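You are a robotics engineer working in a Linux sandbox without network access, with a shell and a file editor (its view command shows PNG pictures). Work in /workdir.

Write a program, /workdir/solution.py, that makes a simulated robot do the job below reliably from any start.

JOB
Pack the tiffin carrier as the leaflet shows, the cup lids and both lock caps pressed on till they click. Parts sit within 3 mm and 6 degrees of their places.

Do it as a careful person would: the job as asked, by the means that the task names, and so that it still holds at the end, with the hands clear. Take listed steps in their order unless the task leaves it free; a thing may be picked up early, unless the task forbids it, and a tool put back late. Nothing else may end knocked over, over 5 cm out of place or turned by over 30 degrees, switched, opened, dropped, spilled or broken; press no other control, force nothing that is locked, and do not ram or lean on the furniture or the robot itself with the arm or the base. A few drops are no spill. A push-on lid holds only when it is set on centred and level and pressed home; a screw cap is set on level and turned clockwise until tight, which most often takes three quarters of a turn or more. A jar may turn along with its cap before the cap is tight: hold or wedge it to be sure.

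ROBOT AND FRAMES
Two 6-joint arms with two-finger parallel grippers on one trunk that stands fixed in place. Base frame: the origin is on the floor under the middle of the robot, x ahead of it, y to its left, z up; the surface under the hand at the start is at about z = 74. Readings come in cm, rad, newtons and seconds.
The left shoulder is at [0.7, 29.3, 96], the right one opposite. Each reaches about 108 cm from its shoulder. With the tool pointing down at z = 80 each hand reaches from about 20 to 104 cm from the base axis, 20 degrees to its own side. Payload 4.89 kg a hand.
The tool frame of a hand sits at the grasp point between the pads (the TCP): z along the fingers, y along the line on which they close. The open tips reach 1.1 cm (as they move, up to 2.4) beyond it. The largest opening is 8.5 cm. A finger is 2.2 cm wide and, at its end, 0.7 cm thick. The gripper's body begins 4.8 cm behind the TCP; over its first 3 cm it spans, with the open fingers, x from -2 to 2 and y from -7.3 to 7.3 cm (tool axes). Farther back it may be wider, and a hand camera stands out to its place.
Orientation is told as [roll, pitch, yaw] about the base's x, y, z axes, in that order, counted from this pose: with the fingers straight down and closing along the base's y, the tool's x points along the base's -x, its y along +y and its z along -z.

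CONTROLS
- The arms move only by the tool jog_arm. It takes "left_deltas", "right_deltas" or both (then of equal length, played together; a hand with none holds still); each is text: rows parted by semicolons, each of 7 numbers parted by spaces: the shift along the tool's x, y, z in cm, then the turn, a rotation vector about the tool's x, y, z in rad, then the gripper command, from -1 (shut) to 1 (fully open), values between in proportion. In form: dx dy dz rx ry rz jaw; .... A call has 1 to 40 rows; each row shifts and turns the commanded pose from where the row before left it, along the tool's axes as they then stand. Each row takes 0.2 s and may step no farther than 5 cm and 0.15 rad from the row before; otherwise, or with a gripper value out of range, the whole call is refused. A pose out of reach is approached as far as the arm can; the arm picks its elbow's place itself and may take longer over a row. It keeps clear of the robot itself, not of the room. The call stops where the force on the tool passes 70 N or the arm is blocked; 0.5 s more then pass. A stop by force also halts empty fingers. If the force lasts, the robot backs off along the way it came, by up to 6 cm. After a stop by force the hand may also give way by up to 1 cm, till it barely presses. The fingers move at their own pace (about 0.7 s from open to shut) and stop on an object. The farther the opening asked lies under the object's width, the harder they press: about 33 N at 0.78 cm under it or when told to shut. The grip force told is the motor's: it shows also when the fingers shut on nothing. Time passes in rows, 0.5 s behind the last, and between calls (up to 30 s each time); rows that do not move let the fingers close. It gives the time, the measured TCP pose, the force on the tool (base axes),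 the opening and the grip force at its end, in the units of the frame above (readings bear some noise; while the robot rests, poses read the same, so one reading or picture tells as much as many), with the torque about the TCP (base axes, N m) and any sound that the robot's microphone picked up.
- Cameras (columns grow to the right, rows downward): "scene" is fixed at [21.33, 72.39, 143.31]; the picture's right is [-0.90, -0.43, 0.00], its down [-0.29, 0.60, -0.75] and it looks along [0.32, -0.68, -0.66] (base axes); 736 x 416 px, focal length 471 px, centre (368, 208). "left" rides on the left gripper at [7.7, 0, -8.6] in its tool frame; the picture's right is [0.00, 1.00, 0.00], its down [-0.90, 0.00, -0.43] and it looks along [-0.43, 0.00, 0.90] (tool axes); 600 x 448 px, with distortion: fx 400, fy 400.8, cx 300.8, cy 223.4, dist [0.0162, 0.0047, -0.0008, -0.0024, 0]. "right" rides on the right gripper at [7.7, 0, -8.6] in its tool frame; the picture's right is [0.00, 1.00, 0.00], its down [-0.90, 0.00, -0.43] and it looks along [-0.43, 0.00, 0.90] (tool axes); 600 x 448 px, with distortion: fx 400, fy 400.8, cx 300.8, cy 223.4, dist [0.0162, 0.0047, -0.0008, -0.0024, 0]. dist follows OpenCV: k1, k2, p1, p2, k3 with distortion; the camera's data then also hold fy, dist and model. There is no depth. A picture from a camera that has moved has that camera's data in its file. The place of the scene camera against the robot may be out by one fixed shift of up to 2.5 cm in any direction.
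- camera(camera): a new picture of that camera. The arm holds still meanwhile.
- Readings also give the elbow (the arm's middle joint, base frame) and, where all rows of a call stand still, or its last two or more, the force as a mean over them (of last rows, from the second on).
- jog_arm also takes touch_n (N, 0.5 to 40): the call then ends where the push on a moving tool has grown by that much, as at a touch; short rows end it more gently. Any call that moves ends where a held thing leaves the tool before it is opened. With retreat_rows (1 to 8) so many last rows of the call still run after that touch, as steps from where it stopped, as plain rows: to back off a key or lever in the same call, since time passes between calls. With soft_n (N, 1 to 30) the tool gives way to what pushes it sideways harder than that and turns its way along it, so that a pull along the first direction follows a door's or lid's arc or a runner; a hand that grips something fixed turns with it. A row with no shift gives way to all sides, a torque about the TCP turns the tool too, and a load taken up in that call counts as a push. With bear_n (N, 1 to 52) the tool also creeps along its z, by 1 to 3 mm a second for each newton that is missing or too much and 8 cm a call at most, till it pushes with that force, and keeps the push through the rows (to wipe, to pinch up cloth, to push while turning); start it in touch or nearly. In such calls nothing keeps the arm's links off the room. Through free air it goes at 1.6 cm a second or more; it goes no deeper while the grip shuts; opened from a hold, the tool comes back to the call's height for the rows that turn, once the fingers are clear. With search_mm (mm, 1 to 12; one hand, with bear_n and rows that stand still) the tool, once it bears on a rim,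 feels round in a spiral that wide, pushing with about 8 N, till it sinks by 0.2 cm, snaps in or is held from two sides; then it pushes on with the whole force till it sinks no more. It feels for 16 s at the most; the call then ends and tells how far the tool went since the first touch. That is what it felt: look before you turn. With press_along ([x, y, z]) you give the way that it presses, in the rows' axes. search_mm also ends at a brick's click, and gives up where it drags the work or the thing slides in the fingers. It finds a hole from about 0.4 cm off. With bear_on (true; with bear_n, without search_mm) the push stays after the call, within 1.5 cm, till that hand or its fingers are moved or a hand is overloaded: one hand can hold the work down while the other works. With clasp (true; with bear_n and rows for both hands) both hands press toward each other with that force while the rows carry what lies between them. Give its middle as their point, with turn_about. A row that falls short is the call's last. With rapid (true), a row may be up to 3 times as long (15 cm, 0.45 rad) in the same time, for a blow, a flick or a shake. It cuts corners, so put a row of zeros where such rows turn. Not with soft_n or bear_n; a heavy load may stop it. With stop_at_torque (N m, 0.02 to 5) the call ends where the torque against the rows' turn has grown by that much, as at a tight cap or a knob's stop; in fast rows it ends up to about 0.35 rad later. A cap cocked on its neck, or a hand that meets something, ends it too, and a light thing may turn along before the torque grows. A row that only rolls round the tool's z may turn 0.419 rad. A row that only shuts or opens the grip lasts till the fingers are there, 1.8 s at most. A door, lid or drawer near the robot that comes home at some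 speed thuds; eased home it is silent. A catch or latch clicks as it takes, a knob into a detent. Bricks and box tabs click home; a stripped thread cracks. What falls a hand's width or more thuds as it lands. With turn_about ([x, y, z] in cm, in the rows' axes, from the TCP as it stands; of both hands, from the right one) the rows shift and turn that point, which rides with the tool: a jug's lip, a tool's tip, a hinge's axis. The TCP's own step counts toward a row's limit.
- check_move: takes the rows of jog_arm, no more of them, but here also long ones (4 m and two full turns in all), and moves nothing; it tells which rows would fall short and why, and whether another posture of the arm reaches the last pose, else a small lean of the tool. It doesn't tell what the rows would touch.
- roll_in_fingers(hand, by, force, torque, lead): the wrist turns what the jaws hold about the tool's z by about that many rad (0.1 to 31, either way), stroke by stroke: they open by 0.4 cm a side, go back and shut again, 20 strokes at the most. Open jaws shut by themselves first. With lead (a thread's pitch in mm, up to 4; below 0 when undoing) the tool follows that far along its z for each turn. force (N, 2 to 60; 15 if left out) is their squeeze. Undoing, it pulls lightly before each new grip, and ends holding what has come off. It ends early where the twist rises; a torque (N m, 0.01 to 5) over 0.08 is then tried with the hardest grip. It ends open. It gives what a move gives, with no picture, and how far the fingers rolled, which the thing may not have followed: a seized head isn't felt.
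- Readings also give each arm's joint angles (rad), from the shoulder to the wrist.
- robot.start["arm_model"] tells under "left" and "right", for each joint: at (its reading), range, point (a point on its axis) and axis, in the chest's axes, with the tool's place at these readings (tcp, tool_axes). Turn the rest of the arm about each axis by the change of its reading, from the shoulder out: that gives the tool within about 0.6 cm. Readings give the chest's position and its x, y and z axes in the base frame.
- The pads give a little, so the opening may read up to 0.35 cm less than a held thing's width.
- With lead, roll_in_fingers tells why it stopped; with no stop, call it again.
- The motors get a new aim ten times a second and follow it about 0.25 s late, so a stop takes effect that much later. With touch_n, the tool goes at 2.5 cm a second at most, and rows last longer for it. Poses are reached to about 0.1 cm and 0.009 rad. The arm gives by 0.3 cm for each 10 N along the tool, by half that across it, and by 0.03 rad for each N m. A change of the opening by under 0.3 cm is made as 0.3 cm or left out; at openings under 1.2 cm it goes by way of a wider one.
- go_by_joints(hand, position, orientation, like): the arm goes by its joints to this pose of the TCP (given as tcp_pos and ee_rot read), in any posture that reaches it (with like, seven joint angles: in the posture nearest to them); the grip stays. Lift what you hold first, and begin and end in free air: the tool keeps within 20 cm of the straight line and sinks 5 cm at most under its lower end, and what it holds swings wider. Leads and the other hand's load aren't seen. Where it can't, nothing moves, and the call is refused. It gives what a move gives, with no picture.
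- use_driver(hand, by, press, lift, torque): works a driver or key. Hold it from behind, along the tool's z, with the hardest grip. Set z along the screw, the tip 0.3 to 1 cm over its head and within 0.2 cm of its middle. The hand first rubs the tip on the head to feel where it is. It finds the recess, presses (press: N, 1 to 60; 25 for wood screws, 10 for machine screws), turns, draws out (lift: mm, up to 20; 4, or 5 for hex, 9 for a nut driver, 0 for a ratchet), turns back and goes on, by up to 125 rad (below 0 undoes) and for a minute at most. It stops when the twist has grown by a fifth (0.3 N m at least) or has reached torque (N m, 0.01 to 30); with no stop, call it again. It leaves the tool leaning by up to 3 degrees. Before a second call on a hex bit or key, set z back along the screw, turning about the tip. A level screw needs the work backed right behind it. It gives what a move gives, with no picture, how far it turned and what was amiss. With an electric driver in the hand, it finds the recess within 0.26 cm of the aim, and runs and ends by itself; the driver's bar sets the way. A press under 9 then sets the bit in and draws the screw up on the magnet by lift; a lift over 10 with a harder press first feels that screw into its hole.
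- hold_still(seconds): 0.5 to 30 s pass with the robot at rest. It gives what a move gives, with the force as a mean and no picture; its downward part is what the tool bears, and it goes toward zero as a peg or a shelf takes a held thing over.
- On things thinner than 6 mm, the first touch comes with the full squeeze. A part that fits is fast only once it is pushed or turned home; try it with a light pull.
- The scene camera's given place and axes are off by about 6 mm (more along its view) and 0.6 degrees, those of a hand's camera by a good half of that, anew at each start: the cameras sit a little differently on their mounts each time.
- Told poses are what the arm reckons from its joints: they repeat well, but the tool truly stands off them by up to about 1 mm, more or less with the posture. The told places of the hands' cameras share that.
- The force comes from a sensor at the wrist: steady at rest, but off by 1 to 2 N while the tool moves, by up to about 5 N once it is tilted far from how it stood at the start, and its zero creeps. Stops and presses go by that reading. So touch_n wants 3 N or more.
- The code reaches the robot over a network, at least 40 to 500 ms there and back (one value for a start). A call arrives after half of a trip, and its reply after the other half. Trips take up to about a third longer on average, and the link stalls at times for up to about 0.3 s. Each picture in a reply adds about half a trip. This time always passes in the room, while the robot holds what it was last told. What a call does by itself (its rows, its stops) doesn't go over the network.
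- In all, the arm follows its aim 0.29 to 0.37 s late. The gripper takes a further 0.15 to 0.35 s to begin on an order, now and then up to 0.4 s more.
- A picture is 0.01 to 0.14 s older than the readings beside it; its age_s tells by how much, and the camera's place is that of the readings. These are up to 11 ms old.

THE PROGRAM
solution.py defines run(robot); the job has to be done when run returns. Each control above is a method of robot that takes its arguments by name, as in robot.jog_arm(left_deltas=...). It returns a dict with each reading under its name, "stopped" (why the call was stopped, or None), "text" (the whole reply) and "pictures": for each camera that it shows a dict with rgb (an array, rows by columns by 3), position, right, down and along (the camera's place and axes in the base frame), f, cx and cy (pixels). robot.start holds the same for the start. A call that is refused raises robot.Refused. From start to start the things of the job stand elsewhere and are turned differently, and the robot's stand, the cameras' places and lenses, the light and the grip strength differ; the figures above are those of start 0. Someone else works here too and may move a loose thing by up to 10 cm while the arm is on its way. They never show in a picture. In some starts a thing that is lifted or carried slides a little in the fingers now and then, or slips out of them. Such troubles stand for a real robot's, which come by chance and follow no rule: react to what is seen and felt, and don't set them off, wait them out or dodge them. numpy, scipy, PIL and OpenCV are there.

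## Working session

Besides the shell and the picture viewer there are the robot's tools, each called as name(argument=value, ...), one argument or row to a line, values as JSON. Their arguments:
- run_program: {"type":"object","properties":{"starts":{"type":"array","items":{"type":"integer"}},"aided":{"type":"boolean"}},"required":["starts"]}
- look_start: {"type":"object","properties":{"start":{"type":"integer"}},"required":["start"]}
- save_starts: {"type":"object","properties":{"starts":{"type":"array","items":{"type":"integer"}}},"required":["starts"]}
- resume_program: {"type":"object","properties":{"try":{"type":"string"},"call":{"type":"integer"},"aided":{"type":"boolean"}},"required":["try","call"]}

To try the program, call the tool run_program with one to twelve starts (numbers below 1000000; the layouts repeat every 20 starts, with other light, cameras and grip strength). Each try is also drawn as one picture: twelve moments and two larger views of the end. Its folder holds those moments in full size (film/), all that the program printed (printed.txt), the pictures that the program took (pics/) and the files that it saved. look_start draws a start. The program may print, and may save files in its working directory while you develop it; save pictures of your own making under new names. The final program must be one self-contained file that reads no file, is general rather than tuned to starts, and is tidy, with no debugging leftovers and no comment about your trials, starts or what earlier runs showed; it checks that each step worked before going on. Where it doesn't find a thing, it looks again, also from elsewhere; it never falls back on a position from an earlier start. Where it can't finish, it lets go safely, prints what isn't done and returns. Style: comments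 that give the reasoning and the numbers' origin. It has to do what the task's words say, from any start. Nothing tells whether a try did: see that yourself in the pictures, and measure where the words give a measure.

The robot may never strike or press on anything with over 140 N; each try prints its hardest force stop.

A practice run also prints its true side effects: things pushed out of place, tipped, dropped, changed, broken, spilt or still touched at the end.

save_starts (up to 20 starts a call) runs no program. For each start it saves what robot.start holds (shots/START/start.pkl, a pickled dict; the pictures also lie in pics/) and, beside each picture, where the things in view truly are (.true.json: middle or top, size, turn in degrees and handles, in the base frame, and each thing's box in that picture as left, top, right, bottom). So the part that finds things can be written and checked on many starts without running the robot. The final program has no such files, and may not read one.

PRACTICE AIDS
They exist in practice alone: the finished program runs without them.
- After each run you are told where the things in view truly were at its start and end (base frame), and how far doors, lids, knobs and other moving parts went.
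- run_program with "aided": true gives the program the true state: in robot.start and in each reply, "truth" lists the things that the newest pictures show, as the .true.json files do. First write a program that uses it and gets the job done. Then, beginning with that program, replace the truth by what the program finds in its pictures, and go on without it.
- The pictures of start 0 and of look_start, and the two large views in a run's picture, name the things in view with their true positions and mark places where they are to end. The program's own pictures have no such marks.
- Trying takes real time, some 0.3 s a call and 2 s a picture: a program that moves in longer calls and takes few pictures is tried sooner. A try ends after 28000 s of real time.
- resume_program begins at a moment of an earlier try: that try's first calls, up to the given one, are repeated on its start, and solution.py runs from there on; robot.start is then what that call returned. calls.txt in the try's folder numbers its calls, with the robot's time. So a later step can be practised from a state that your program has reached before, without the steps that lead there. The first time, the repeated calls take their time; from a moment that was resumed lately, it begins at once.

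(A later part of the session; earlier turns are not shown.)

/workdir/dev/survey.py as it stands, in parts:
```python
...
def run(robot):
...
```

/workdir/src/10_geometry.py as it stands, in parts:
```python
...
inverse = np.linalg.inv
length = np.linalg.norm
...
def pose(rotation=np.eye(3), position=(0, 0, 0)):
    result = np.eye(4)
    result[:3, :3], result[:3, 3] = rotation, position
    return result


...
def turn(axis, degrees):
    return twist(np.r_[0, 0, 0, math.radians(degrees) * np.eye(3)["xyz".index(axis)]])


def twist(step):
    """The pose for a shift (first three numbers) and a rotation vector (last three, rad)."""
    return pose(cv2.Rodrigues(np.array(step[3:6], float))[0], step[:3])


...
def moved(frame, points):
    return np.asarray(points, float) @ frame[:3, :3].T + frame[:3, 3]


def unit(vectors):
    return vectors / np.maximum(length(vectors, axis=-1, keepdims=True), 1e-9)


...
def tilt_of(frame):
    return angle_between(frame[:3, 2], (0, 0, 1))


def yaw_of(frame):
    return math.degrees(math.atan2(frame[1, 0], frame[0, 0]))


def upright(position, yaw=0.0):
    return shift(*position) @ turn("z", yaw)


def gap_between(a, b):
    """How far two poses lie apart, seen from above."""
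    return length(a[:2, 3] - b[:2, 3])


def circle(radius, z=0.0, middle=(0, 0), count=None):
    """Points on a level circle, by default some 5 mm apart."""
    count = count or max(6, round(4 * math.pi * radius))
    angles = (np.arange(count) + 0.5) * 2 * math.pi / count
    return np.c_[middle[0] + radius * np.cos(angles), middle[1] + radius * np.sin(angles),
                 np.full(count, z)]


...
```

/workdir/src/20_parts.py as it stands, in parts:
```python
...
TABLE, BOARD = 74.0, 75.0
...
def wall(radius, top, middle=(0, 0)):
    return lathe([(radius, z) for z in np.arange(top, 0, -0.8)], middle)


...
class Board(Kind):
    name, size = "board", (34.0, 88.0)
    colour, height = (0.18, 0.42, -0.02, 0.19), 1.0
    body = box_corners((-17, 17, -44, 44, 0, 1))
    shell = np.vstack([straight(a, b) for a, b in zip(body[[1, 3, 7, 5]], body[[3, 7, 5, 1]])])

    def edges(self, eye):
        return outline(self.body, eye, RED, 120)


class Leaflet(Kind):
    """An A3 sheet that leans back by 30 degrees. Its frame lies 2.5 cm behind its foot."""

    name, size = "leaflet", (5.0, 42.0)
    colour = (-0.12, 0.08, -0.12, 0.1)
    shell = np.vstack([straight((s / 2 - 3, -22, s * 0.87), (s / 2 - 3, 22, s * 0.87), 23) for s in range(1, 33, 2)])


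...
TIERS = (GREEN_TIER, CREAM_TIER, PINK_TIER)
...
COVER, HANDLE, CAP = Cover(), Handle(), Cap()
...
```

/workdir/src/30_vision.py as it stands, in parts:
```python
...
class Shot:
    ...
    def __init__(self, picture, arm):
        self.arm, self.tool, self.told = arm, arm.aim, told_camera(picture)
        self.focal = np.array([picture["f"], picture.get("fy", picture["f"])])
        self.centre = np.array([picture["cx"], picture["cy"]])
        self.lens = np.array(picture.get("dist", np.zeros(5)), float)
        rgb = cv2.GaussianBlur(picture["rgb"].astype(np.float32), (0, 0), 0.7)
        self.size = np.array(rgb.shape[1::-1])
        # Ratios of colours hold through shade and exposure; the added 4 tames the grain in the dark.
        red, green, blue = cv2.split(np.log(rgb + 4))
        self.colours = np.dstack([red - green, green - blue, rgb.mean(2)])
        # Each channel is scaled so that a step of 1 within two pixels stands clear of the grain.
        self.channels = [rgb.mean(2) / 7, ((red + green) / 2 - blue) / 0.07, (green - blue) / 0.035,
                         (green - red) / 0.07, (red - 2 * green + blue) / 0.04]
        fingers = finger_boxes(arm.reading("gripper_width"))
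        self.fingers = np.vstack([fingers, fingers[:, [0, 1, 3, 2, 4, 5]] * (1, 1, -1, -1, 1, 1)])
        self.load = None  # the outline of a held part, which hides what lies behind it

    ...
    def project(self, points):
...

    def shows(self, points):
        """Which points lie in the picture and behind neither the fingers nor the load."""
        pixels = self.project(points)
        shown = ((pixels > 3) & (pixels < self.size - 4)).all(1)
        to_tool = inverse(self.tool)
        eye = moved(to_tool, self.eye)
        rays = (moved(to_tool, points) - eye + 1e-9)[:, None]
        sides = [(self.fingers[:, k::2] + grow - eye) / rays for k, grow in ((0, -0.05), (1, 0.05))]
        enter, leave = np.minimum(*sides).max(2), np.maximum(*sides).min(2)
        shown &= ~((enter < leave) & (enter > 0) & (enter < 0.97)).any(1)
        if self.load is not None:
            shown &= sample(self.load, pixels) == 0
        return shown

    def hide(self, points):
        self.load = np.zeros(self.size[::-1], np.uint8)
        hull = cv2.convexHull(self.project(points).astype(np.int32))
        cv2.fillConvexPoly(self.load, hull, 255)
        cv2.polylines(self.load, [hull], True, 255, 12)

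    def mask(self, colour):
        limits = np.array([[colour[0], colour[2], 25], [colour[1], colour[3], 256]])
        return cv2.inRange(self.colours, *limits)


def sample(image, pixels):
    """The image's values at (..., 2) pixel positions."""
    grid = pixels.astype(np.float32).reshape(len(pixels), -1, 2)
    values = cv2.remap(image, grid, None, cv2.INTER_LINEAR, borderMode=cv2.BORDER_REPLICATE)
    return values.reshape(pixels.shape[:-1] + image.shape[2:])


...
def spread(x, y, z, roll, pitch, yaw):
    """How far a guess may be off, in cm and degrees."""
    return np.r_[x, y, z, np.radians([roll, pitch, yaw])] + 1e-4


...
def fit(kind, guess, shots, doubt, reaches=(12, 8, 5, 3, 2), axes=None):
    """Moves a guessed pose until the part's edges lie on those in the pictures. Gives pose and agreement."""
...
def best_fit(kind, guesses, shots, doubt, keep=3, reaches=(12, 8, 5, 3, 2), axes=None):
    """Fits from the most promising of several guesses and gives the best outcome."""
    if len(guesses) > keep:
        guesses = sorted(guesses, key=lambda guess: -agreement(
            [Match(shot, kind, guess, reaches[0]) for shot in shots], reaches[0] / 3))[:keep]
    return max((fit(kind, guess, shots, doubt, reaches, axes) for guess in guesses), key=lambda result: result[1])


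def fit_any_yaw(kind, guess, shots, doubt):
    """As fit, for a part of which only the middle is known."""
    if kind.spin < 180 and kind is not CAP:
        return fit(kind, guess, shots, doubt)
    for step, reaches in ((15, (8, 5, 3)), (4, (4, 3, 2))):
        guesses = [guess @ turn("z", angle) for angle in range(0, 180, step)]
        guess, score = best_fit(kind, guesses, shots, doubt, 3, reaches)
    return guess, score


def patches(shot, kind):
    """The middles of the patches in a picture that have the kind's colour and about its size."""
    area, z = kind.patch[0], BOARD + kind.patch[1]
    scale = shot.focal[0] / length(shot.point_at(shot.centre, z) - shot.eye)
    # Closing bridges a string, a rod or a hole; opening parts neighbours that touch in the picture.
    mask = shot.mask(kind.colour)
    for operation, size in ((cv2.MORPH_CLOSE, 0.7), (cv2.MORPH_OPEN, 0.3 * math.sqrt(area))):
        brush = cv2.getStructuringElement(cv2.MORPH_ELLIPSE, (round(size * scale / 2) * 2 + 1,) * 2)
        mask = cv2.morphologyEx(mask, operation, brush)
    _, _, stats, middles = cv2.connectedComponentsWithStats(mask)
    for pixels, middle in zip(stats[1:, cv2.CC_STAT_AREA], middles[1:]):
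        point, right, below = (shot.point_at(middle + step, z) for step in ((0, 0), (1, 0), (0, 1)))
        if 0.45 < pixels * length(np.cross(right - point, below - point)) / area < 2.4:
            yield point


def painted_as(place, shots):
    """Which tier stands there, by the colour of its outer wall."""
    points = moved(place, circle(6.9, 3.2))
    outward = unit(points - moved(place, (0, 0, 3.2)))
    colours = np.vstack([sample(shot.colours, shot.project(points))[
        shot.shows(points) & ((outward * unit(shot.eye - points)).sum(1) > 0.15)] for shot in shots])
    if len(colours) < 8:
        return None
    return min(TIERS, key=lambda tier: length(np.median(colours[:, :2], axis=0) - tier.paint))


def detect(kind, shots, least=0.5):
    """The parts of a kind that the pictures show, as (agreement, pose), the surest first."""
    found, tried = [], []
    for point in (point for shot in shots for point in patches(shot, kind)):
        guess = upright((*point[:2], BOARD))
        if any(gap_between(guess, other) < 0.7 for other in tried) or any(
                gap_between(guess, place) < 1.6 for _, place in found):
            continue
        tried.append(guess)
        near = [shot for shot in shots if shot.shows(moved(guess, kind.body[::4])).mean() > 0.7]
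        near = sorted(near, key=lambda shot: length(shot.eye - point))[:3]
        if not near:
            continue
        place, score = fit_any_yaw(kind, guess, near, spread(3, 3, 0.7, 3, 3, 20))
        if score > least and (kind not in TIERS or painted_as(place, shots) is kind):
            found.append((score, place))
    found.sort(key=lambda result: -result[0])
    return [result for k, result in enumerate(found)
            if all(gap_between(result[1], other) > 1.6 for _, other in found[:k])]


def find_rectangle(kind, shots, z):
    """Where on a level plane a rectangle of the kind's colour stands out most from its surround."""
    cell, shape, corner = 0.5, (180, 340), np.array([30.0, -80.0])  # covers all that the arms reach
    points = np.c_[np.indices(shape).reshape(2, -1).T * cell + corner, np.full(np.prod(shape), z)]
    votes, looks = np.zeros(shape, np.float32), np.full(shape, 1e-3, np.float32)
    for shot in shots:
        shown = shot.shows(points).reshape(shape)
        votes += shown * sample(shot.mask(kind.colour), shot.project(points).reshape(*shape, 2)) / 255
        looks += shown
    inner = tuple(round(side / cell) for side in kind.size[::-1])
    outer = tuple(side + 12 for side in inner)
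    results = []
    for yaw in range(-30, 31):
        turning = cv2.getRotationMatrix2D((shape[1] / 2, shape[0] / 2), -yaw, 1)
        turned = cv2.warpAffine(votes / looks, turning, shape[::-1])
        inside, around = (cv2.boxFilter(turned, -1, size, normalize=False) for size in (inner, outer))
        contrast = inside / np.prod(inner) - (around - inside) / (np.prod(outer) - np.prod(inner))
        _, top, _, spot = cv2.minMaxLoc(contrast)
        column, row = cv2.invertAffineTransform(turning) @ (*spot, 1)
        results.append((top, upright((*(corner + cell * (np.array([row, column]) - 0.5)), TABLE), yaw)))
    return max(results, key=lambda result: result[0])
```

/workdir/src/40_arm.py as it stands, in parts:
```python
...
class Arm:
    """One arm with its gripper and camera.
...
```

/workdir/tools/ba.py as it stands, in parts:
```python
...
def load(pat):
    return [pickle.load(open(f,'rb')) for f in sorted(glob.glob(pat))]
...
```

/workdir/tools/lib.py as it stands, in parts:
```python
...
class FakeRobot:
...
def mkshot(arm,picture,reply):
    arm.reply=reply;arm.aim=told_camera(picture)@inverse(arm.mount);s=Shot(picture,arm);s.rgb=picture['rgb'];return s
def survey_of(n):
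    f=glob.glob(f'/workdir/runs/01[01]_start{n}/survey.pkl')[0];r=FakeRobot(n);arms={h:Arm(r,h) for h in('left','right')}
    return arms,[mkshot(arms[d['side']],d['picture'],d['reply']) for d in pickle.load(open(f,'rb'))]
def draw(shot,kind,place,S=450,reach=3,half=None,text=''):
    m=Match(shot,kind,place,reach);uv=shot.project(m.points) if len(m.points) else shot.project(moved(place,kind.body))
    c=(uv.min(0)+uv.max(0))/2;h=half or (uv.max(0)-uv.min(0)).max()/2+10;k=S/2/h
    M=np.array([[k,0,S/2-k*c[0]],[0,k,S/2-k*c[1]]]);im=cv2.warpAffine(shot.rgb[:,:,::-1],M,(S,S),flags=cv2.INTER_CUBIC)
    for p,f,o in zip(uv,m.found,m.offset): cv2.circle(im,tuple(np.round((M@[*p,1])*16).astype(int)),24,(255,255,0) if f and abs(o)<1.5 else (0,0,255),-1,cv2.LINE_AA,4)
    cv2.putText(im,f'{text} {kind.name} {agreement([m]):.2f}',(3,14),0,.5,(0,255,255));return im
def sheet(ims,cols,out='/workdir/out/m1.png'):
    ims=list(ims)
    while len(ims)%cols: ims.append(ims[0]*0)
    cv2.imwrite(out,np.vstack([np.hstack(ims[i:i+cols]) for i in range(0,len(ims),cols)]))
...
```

```bash
cd /workdir; cat >> tools/lib.py <<'EOF'
_he=pickle.load(open('/workdir/out/he2.pkl','rb'));_r0=FakeRobot(0);ARMS0={h:Arm(_r0,h) for h in('left','right')}
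for _h in ARMS0:
    ARMS0[_h].correction=twist(_he[_h]);ARMS0[_h].mount=pose(Rotation.from_euler('ZXY',[90,-25.52,0],degrees=True).as_matrix(),[7.71,0,-8.58])
def old(f):
    f=glob.glob(f'/workdir/runs/00*_start0/{f}.pkl')[-1];d=pickle.load(open(f,'rb'))
    h=d.get('hand') or ('left' if any(k in f for k in ('cream','green','cups','roti')) else 'right')
    return mkshot(ARMS0[h],d,d.get('reply') if 'hand' in d else {h+'_gripper_width':8.53})
EOF
cat > tools/t1.py <<'EOF'
exec(open('/workdir/tools/lib.py').read())
ims=[]
def go(kind,P,names,doubt=FREE):
    shots=[old(n) for n in names];P,sc=fit(kind,P,shots,doubt,(20,12,8,5,3,2));print(kind.name,P[:3,3],round(yaw_of(P),1),round(tilt_of(P),1),round(sc,2))
    ims.extend(draw(s,kind,P) for s in shots[:2]);return P
go(CAP,upright((63.9,-43.3,75),-90),['cap1_a','cap1_b','cap1_c'])
go(ROTI,upright((58.1,43.8,74),-123),['roti','cups_obl','roti_at1'])
go(VADAI,upright((56,-40.7,75)),['vadai_a','vadai_b','cap1_b','cap_pre'])
go(HANDLE,upright((54.5,-9.5,75),90),['handle_a','handle_b','frame_top'])
go(LID,upright((53.3,21,75)),['cups_top','cups_obl'])
go(CUP,upright((60.5,21.5,75)),['cups_top','cups_obl'])
go(FRAME,upright((69.5,-9.5,75),90),['frame_top','frame_obl'])
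go(PINK_TIER,upright((73.5,-28,75),0),['pink_top','pink_obl'])
sheet(ims,4)
import cProfile,pstats
arms,shots=survey_of(3);cProfile.run('[detect(k,shots) for k in KINDS]','/tmp/p');pstats.Stats('/tmp/p').sort_stats('tottime').print_stats(8)
EOF
python tools/t1.py | cut -c1-150 | grep -v '^$'
```

```text
lock cap [ 63.77 -43.44  75.02] -90.0 3.5 0.77
roti parcel [58.02 43.88 74.07] -122.8 0.2 0.76
vadai [ 55.89 -40.78  75.06] 5.2 1.5 0.92
handle [54.43 -9.6  75.  ] 90.1 0.5 0.88
cup lid [53.25 21.05 75.01] 0.3 1.0 0.91
dhal cup [60.43 21.51 74.95] -3.4 0.7 0.94
frame [69.45 -9.64 74.97] 90.1 1.3 0.94
pink tier [ 73.43 -28.06  74.99] 0.0 0.1 0.91
Tue Dec 29 01:48:31 2026    /tmp/p
         32528255 function calls (32446559 primitive calls) in 55.524 seconds
   Ordered by: internal time
   List reduced from 196 to 8 due to restriction <8>
   ncalls  tottime  percall  cumtime  percall filename:lineno(function)
   560382    8.432    0.000    8.432    0.000 {method 'reduce' of 'numpy.ufunc' objects}
    37092    8.227    0.000   20.294    0.001 /workdir/src/30_vision.py:92(search)
   113928    3.875    0.000    8.517    0.000 /workdir/src/30_vision.py:32(project)
    39672    3.084    0.000   13.658    0.000 /workdir/src/30_vision.py:46(shows)
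    45219    1.670    0.000    1.670    0.000 {remap}
   308136    1.531    0.000    1.600    0.000 /workdir/src/10_geometry.py:41(moved)
```

View /workdir/out/m1.png

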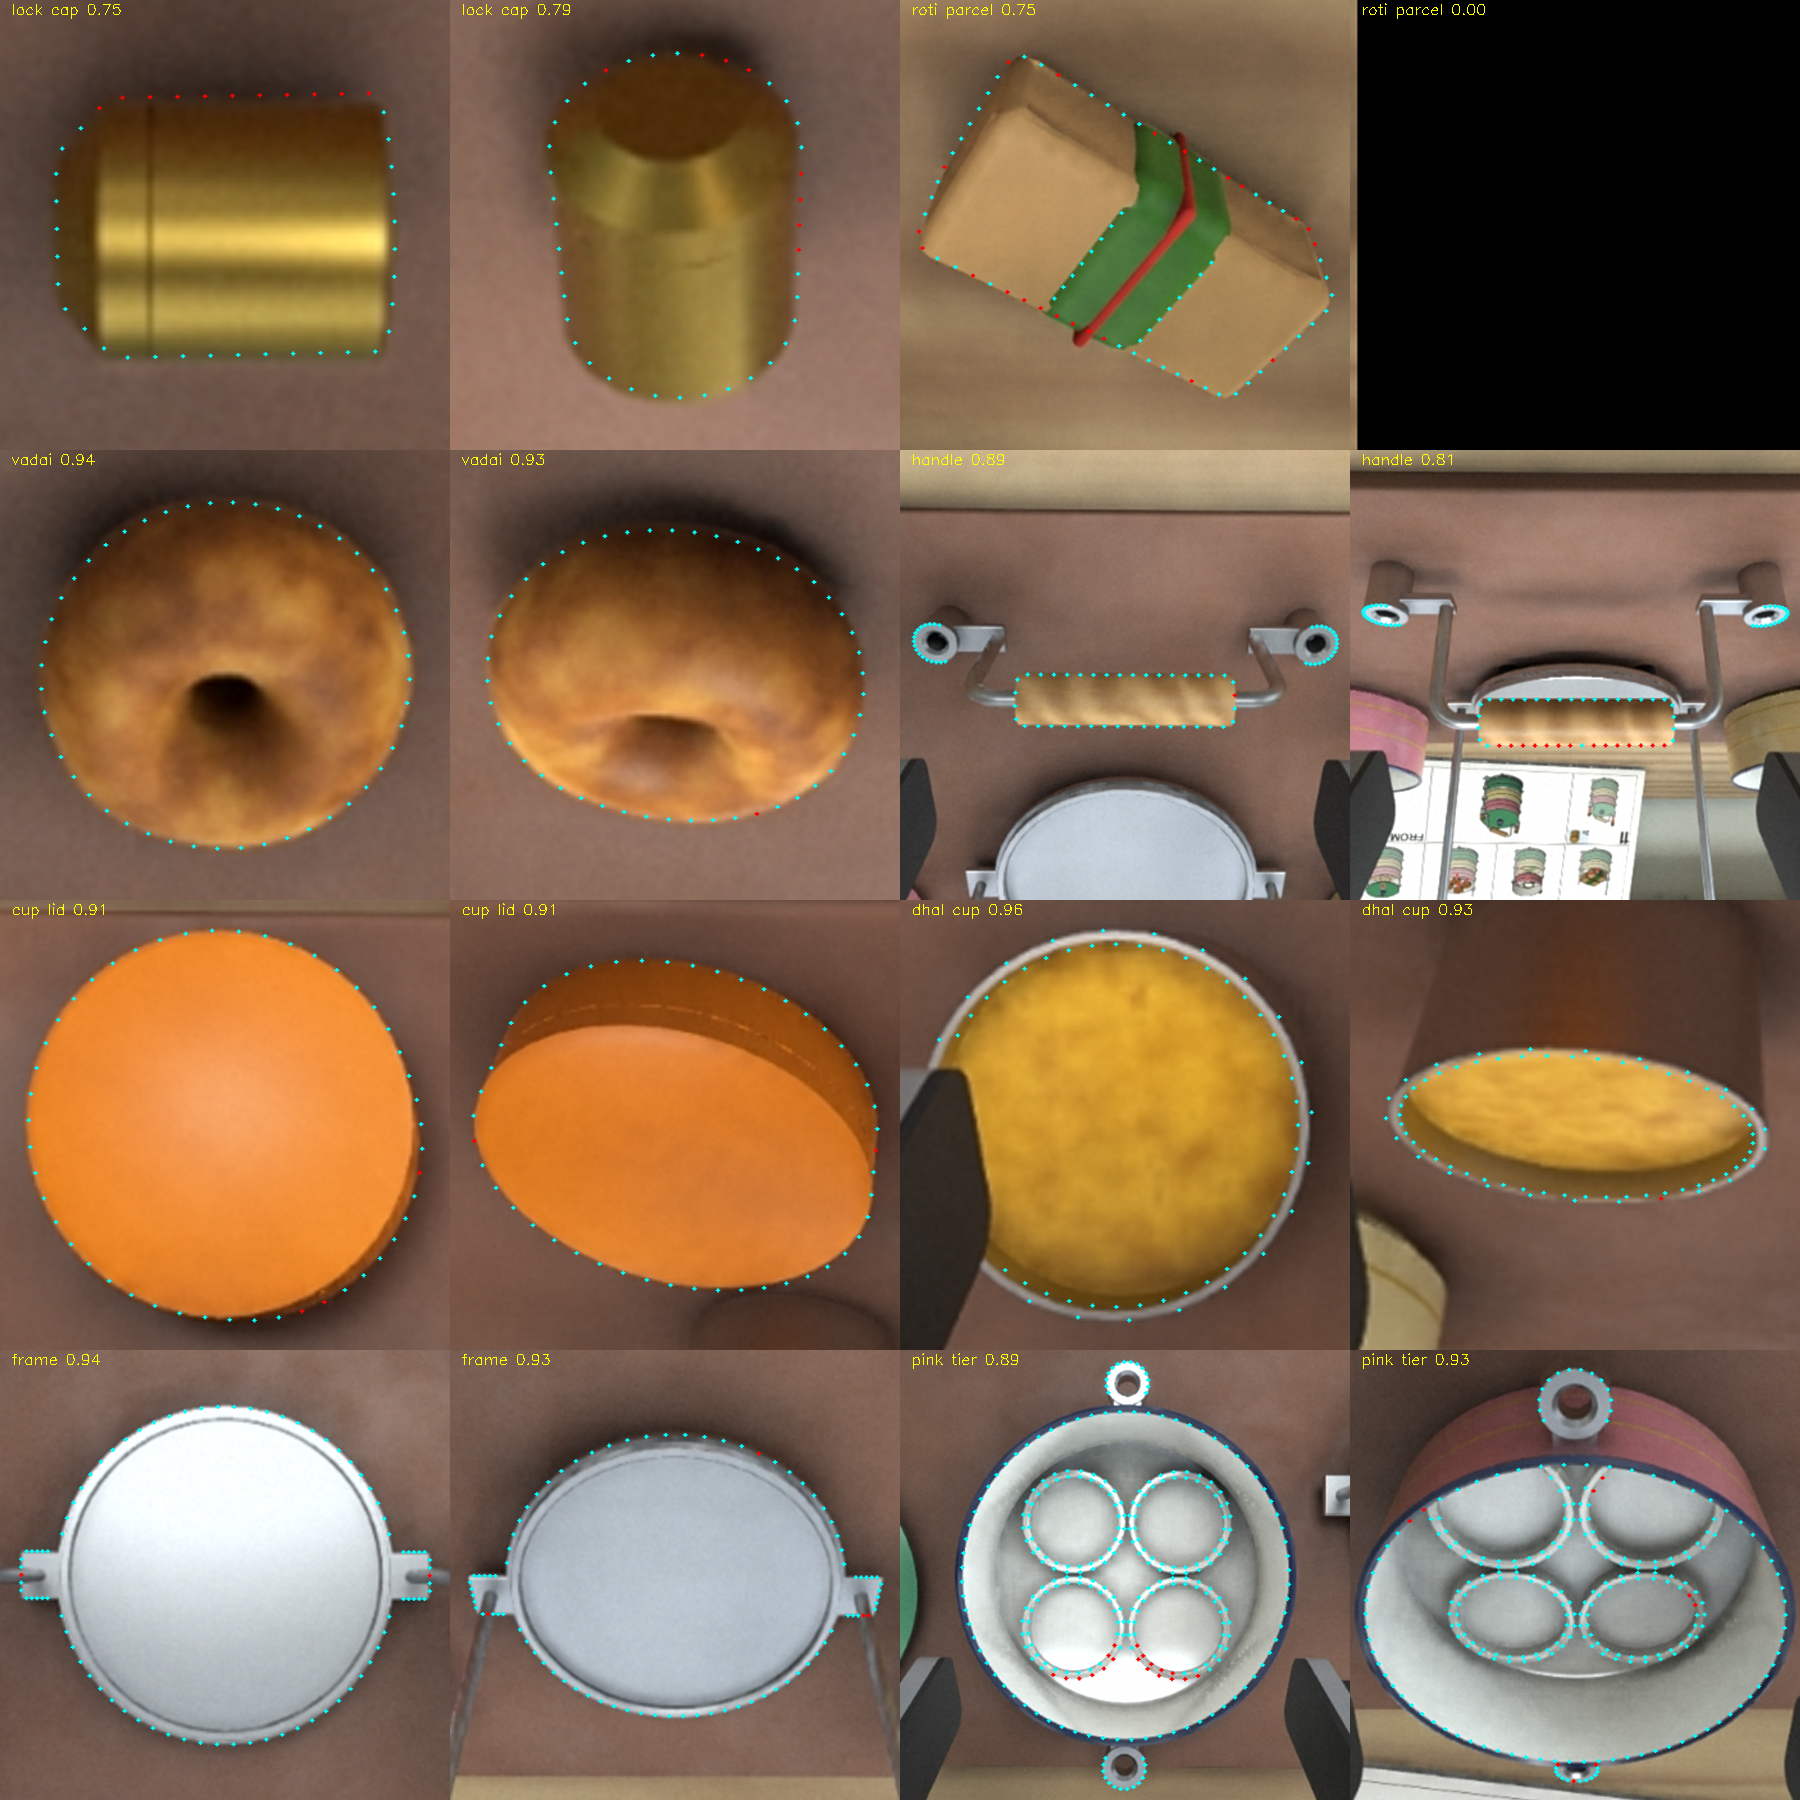

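```bash
cd /workdir; python - <<'EOF'
import re
s=open('src/30_vision.py').read()
a=s.index('    def shows(self, points):');b=s.index('    def hide(self')
s=s[:a]+'''    def shows(self, points):
        """Which points lie in the picture and behind neither the fingers nor the load."""
        pixels = self.project(points)
        shown = ((pixels > 3) & (pixels < self.size - 4)).all(1)
        if self.load is not None:
            shown &= sample(self.load, pixels[:, None])[:, 0] == 0
        low = shown & (pixels[:, 1] > self.centre[1])  # the fingers are in the picture's lower half
        if low.any():
            to_tool = inverse(self.tool)
            eye = moved(to_tool, self.eye)
            rays = (moved(to_tool, points[low]) - eye + 1e-9).T[:, None]
            sides = [(self.fingers[:, k::2] + grow - eye).T[..., None] / rays for k, grow in ((0, -0.05), (1, 0.05))]
            enter, leave = np.minimum(*sides).max(0), np.maximum(*sides).min(0)
            shown[low] = ~((enter < leave) & (enter > 0) & (enter < 0.97)).any(0)
        return shown

'''+s[b:]
a=s.index('def fit_any_yaw');b=s.index('def patches')
s=s[:a]+'''def fit_any_yaw(kind, guess, shot, doubt):
    """As fit, for a part of which only the middle is known."""
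    if kind.spin < 180 and kind is not CAP:
        return fit(kind, guess, [shot], doubt, (8, 5, 3))
    for step, reaches in ((15, (8, 5, 3)), (6, (4, 3, 2))):
        guesses = [guess @ turn("z", angle) for angle in range(0, 180, step)]
        guess, score = best_fit(kind, guesses, [shot], doubt, 2, reaches)
    return guess, score


'''+s[b:]
a=s.index('def painted_as');b=s.index('def find_rectangle')
s=s[:a]+'''def painted_as(place, shots):
    """Which tier stands there, by the colour of its outer wall."""
    points = moved(place, circle(6.8, 3.0))
    outward = unit(points - moved(place, (0, 0, 3.0)))
    colours = np.vstack([sample(shot.colours, shot.project(points))[
        shot.shows(points) & ((outward * unit(shot.eye - points)).sum(1) > 0.25)] for shot in shots])
    if len(colours) < 8:
        return None
    return min(TIERS, key=lambda tier: length(np.median(colours[:, :2], axis=0) - tier.paint))


def detect(kind, shots, is_taken):
    """The poses of the parts of a kind that pictures from high up show, the surest first."""
    found, tried = [], []
    for point in (point for shot in shots for point in patches(shot, kind)):
        guess = upright((*point[:2], BOARD))
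        if (is_taken(guess) or any(gap_between(guess, other) < 0.7 for other in tried)
                or any(gap_between(guess, place) < 1.6 for _, place in found)):
            continue
        tried.append(guess)
        near = [shot for shot in shots if shot.shows(moved(guess, kind.body[::4])).mean() > 0.7]
        near = sorted(near, key=lambda shot: length(shot.eye - point))[:3]
        if not near or (kind in TIERS and painted_as(guess, shots) is not kind):
            continue
        place, _ = fit_any_yaw(kind, guess, near[0], spread(3, 3, 0.3, 2, 2, 20))
        place, score = fit(kind, place, near, spread(1, 1, 1, 10, 10, 10), (5, 3, 2))
        if score > 0.5 and all(gap_between(place, other) > 1.6 for _, other in found):
            found.append((score, place))
    return sorted(found, key=lambda result: -result[0])


'''+s[b:]
a=s.index('def find_rectangle')
s=s[:a]+'''def find_rectangle(kind, shots, z, may_lie_at):
    """Where on a level plane a rectangle of the kind's colour stands out most from its surround."""
    shape, corner = (90, 170), np.array([30, -80])  # 1 cm cells over all that the arms reach
    points = np.c_[np.indices(shape).reshape(2, -1).T + corner, np.full(np.prod(shape), z)]
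    votes, looks = np.zeros(shape), np.full(shape, 1e-3)
    for shot in shots:
        shown = shot.shows(points).reshape(shape)
        votes += shown * sample(shot.mask(kind.colour), shot.project(points).reshape(*shape, 2)) / 255
        looks += shown
    share = votes / looks * may_lie_at(points).reshape(shape)
    inner = (kind.size[1] | 1, kind.size[0] | 1)
    outer = (inner[0] + 6, inner[1] + 6)
    results = []
    for yaw in range(-30, 31):
        turning = cv2.getRotationMatrix2D((shape[1] / 2, shape[0] / 2), yaw, 1)
        turned = cv2.warpAffine(share, turning, shape[::-1], flags=cv2.INTER_LINEAR | cv2.WARP_INVERSE_MAP)
        inside, around = (cv2.boxFilter(turned, -1, size, normalize=False) for size in (inner, outer))
        contrast = inside / np.prod(inner) - (around - inside) / (np.prod(outer) - np.prod(inner))
        _, top, _, spot = cv2.minMaxLoc(contrast)
        results.append((top, upright((*(corner + (turning @ (*spot, 1))[::-1]), TABLE), yaw)))
    return max(results, key=lambda result: result[0])
'''
s=s.replace('''        self.load = None  # the outline''','''        self.load = None  # the outline''')
open('src/30_vision.py','w').write(s)
s=open('src/20_parts.py').read()
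s=s.replace('"board", (34.0, 88.0)','"board", (34, 88)').replace('"leaflet", (5.0, 42.0)','"leaflet", (5, 42)')
open('src/20_parts.py','w').write(s)
EOF
cat > tools/t_detect.py <<'EOF'
exec(open('/workdir/tools/lib.py').read())
tr=pickle.load(open('/workdir/out/truth_survey.pkl','rb'))
for n in [int(a) for a in sys.argv[1:]] or sorted(tr):
    arms,shots=survey_of(n);t0=time.time();o=[]
    for t in tr[n]:
        if ' tier' in t['name']:
            place=upright((*t['centre'][:2],75));points = moved(place, circle(6.8, 3.0))
            outward = unit(points - moved(place, (0, 0, 3.0)))
            c = np.vstack([sample(shot.colours, shot.project(points))[shot.shows(points) & ((outward * unit(shot.eye - points)).sum(1) > 0.25)] for shot in shots])
            o.append(f"{t['name'][:5]} {len(c)} {np.median(c,0)}")
    c,B=find_rectangle(Board(),shots,75,lambda p:p[:,0]>0);B2,s2=fit(Board(),B,shots,spread(3,3,0,0,0,5))
    c2,L=find_rectangle(Leaflet(),shots,74,lambda p:(lambda q:(q[:,0]>16)&(q[:,1]>-45))(moved(inverse(B2),p)))
    print(n,*sorted(o),f'board {c:.2f}',B[:2,3],round(yaw_of(B)),B2[:2,3],round(yaw_of(B2),1),round(s2,2),f'leaflet {c2:.2f}',L[:2,3],round(yaw_of(L)),f'{time.time()-t0:.1f}s')
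EOF
python tools/t_detect.py
```

```text
1 cream 92 [  0.16   0.3  100.47] green 119 [-0.21  0.31 68.34] pink  111 [  0.42  -0.   129.84] board 0.60 [67. -5.] 0 [66.56 -4.4 ] -0.1 0.54 leaflet 0.42 [ 91. -21.] 0 0.2s
2 cream 160 [ 0.14  0.29 87.17] green 144 [-0.22  0.28 69.42] pink  151 [ 0.47 -0.08 86.82] board 0.60 [81. -9.] 0 [81.26 -9.25] 0.3 0.5 leaflet 0.56 [108. -28.] 0 0.2s
3 cream 134 [ 0.15  0.33 96.17] green 128 [-0.18  0.3  56.69] pink  133 [ 0.43  0.04 94.32] board 0.56 [76. -9.] 0 [76.51 -9.94] -0.1 0.66 leaflet 0.51 [103. -20.] 0 0.2s
4 cream 155 [ 0.2   0.37 90.92] green 136 [-0.12  0.36 65.31] pink  125 [ 0.47  0.04 88.09] board 0.59 [76. -4.] 0 [76.34 -4.54] -0.0 0.61 leaflet 0.51 [106. -20.] 0 0.2s
5 cream 121 [ 0.12  0.22 94.06] green 54 [-0.18  0.27 58.31] pink  116 [  0.39  -0.1  106.85] board 0.60 [67.  3.] 0 [66.97  3.14] 0.9 0.49 leaflet 0.44 [ 95.49 -19.29] 16 0.2s
8 cream 134 [ 0.17  0.31 97.08] green 123 [-0.18  0.24 80.11] pink  127 [ 0.52  0.05 81.56] board 0.60 [76. -9.] 0 [76.96 -9.4 ] 0.0 0.54 leaflet 0.41 [106.79 -23.19] -15 0.2s
9 cream 102 [  0.18   0.31 104.02] green 66 [-0.13  0.33 70.56] pink  137 [  0.42  -0.07 102.  ] board 0.60 [71. 10.] 0 [70.77 10.57] -0.3 0.55 leaflet 0.43 [100.95  -9.72] 10 0.2s
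11 cream 93 [ 0.15  0.36 84.62] green 125 [-0.17  0.36 51.32] pink  113 [ 0.44 -0.   76.37] board 0.58 [67. -5.] 0 [67.03 -4.75] 0.3 0.53 leaflet 0.48 [116.49 -29.19] 4 0.2s
13 cream 130 [ 0.17  0.33 89.34] green 108 [-0.11  0.29 58.84] pink  147 [ 0.4  -0.03 85.2 ] board 0.58 [76.  6.] 0 [76.03  5.54] -0.2 0.59 leaflet 0.42 [103.45 -10.25] -12 0.2s
16 cream 151 [ 0.18  0.36 84.05] green 80 [-0.2   0.34 68.46] pink  171 [ 0.47 -0.02 86.87] board 0.61 [82.  5.] 0 [81.75  5.23] -0.0 0.45 leaflet 0.57 [114.77  -9.82] 14 0.3s
17 cream 133 [ 0.16  0.33 96.18] green 78 [-0.23  0.32 67.07] pink  168 [ 0.45 -0.01 92.13] board 0.60 [78. 10.] 0 [77.88 10.62] 0.5 0.53 leaflet 0.48 [107.97   1.65] -11 0.2s
19 cream 104 [ 0.18  0.35 90.4 ] green 48 [-0.08  0.29 65.2 ] pink  80 [ 0.44  0.01 79.3 ] board 0.64 [61. 10.] 0 [61.16 10.84] -0.1 0.69 leaflet 0.70 [119.88  55.22] -1 0.2s
```

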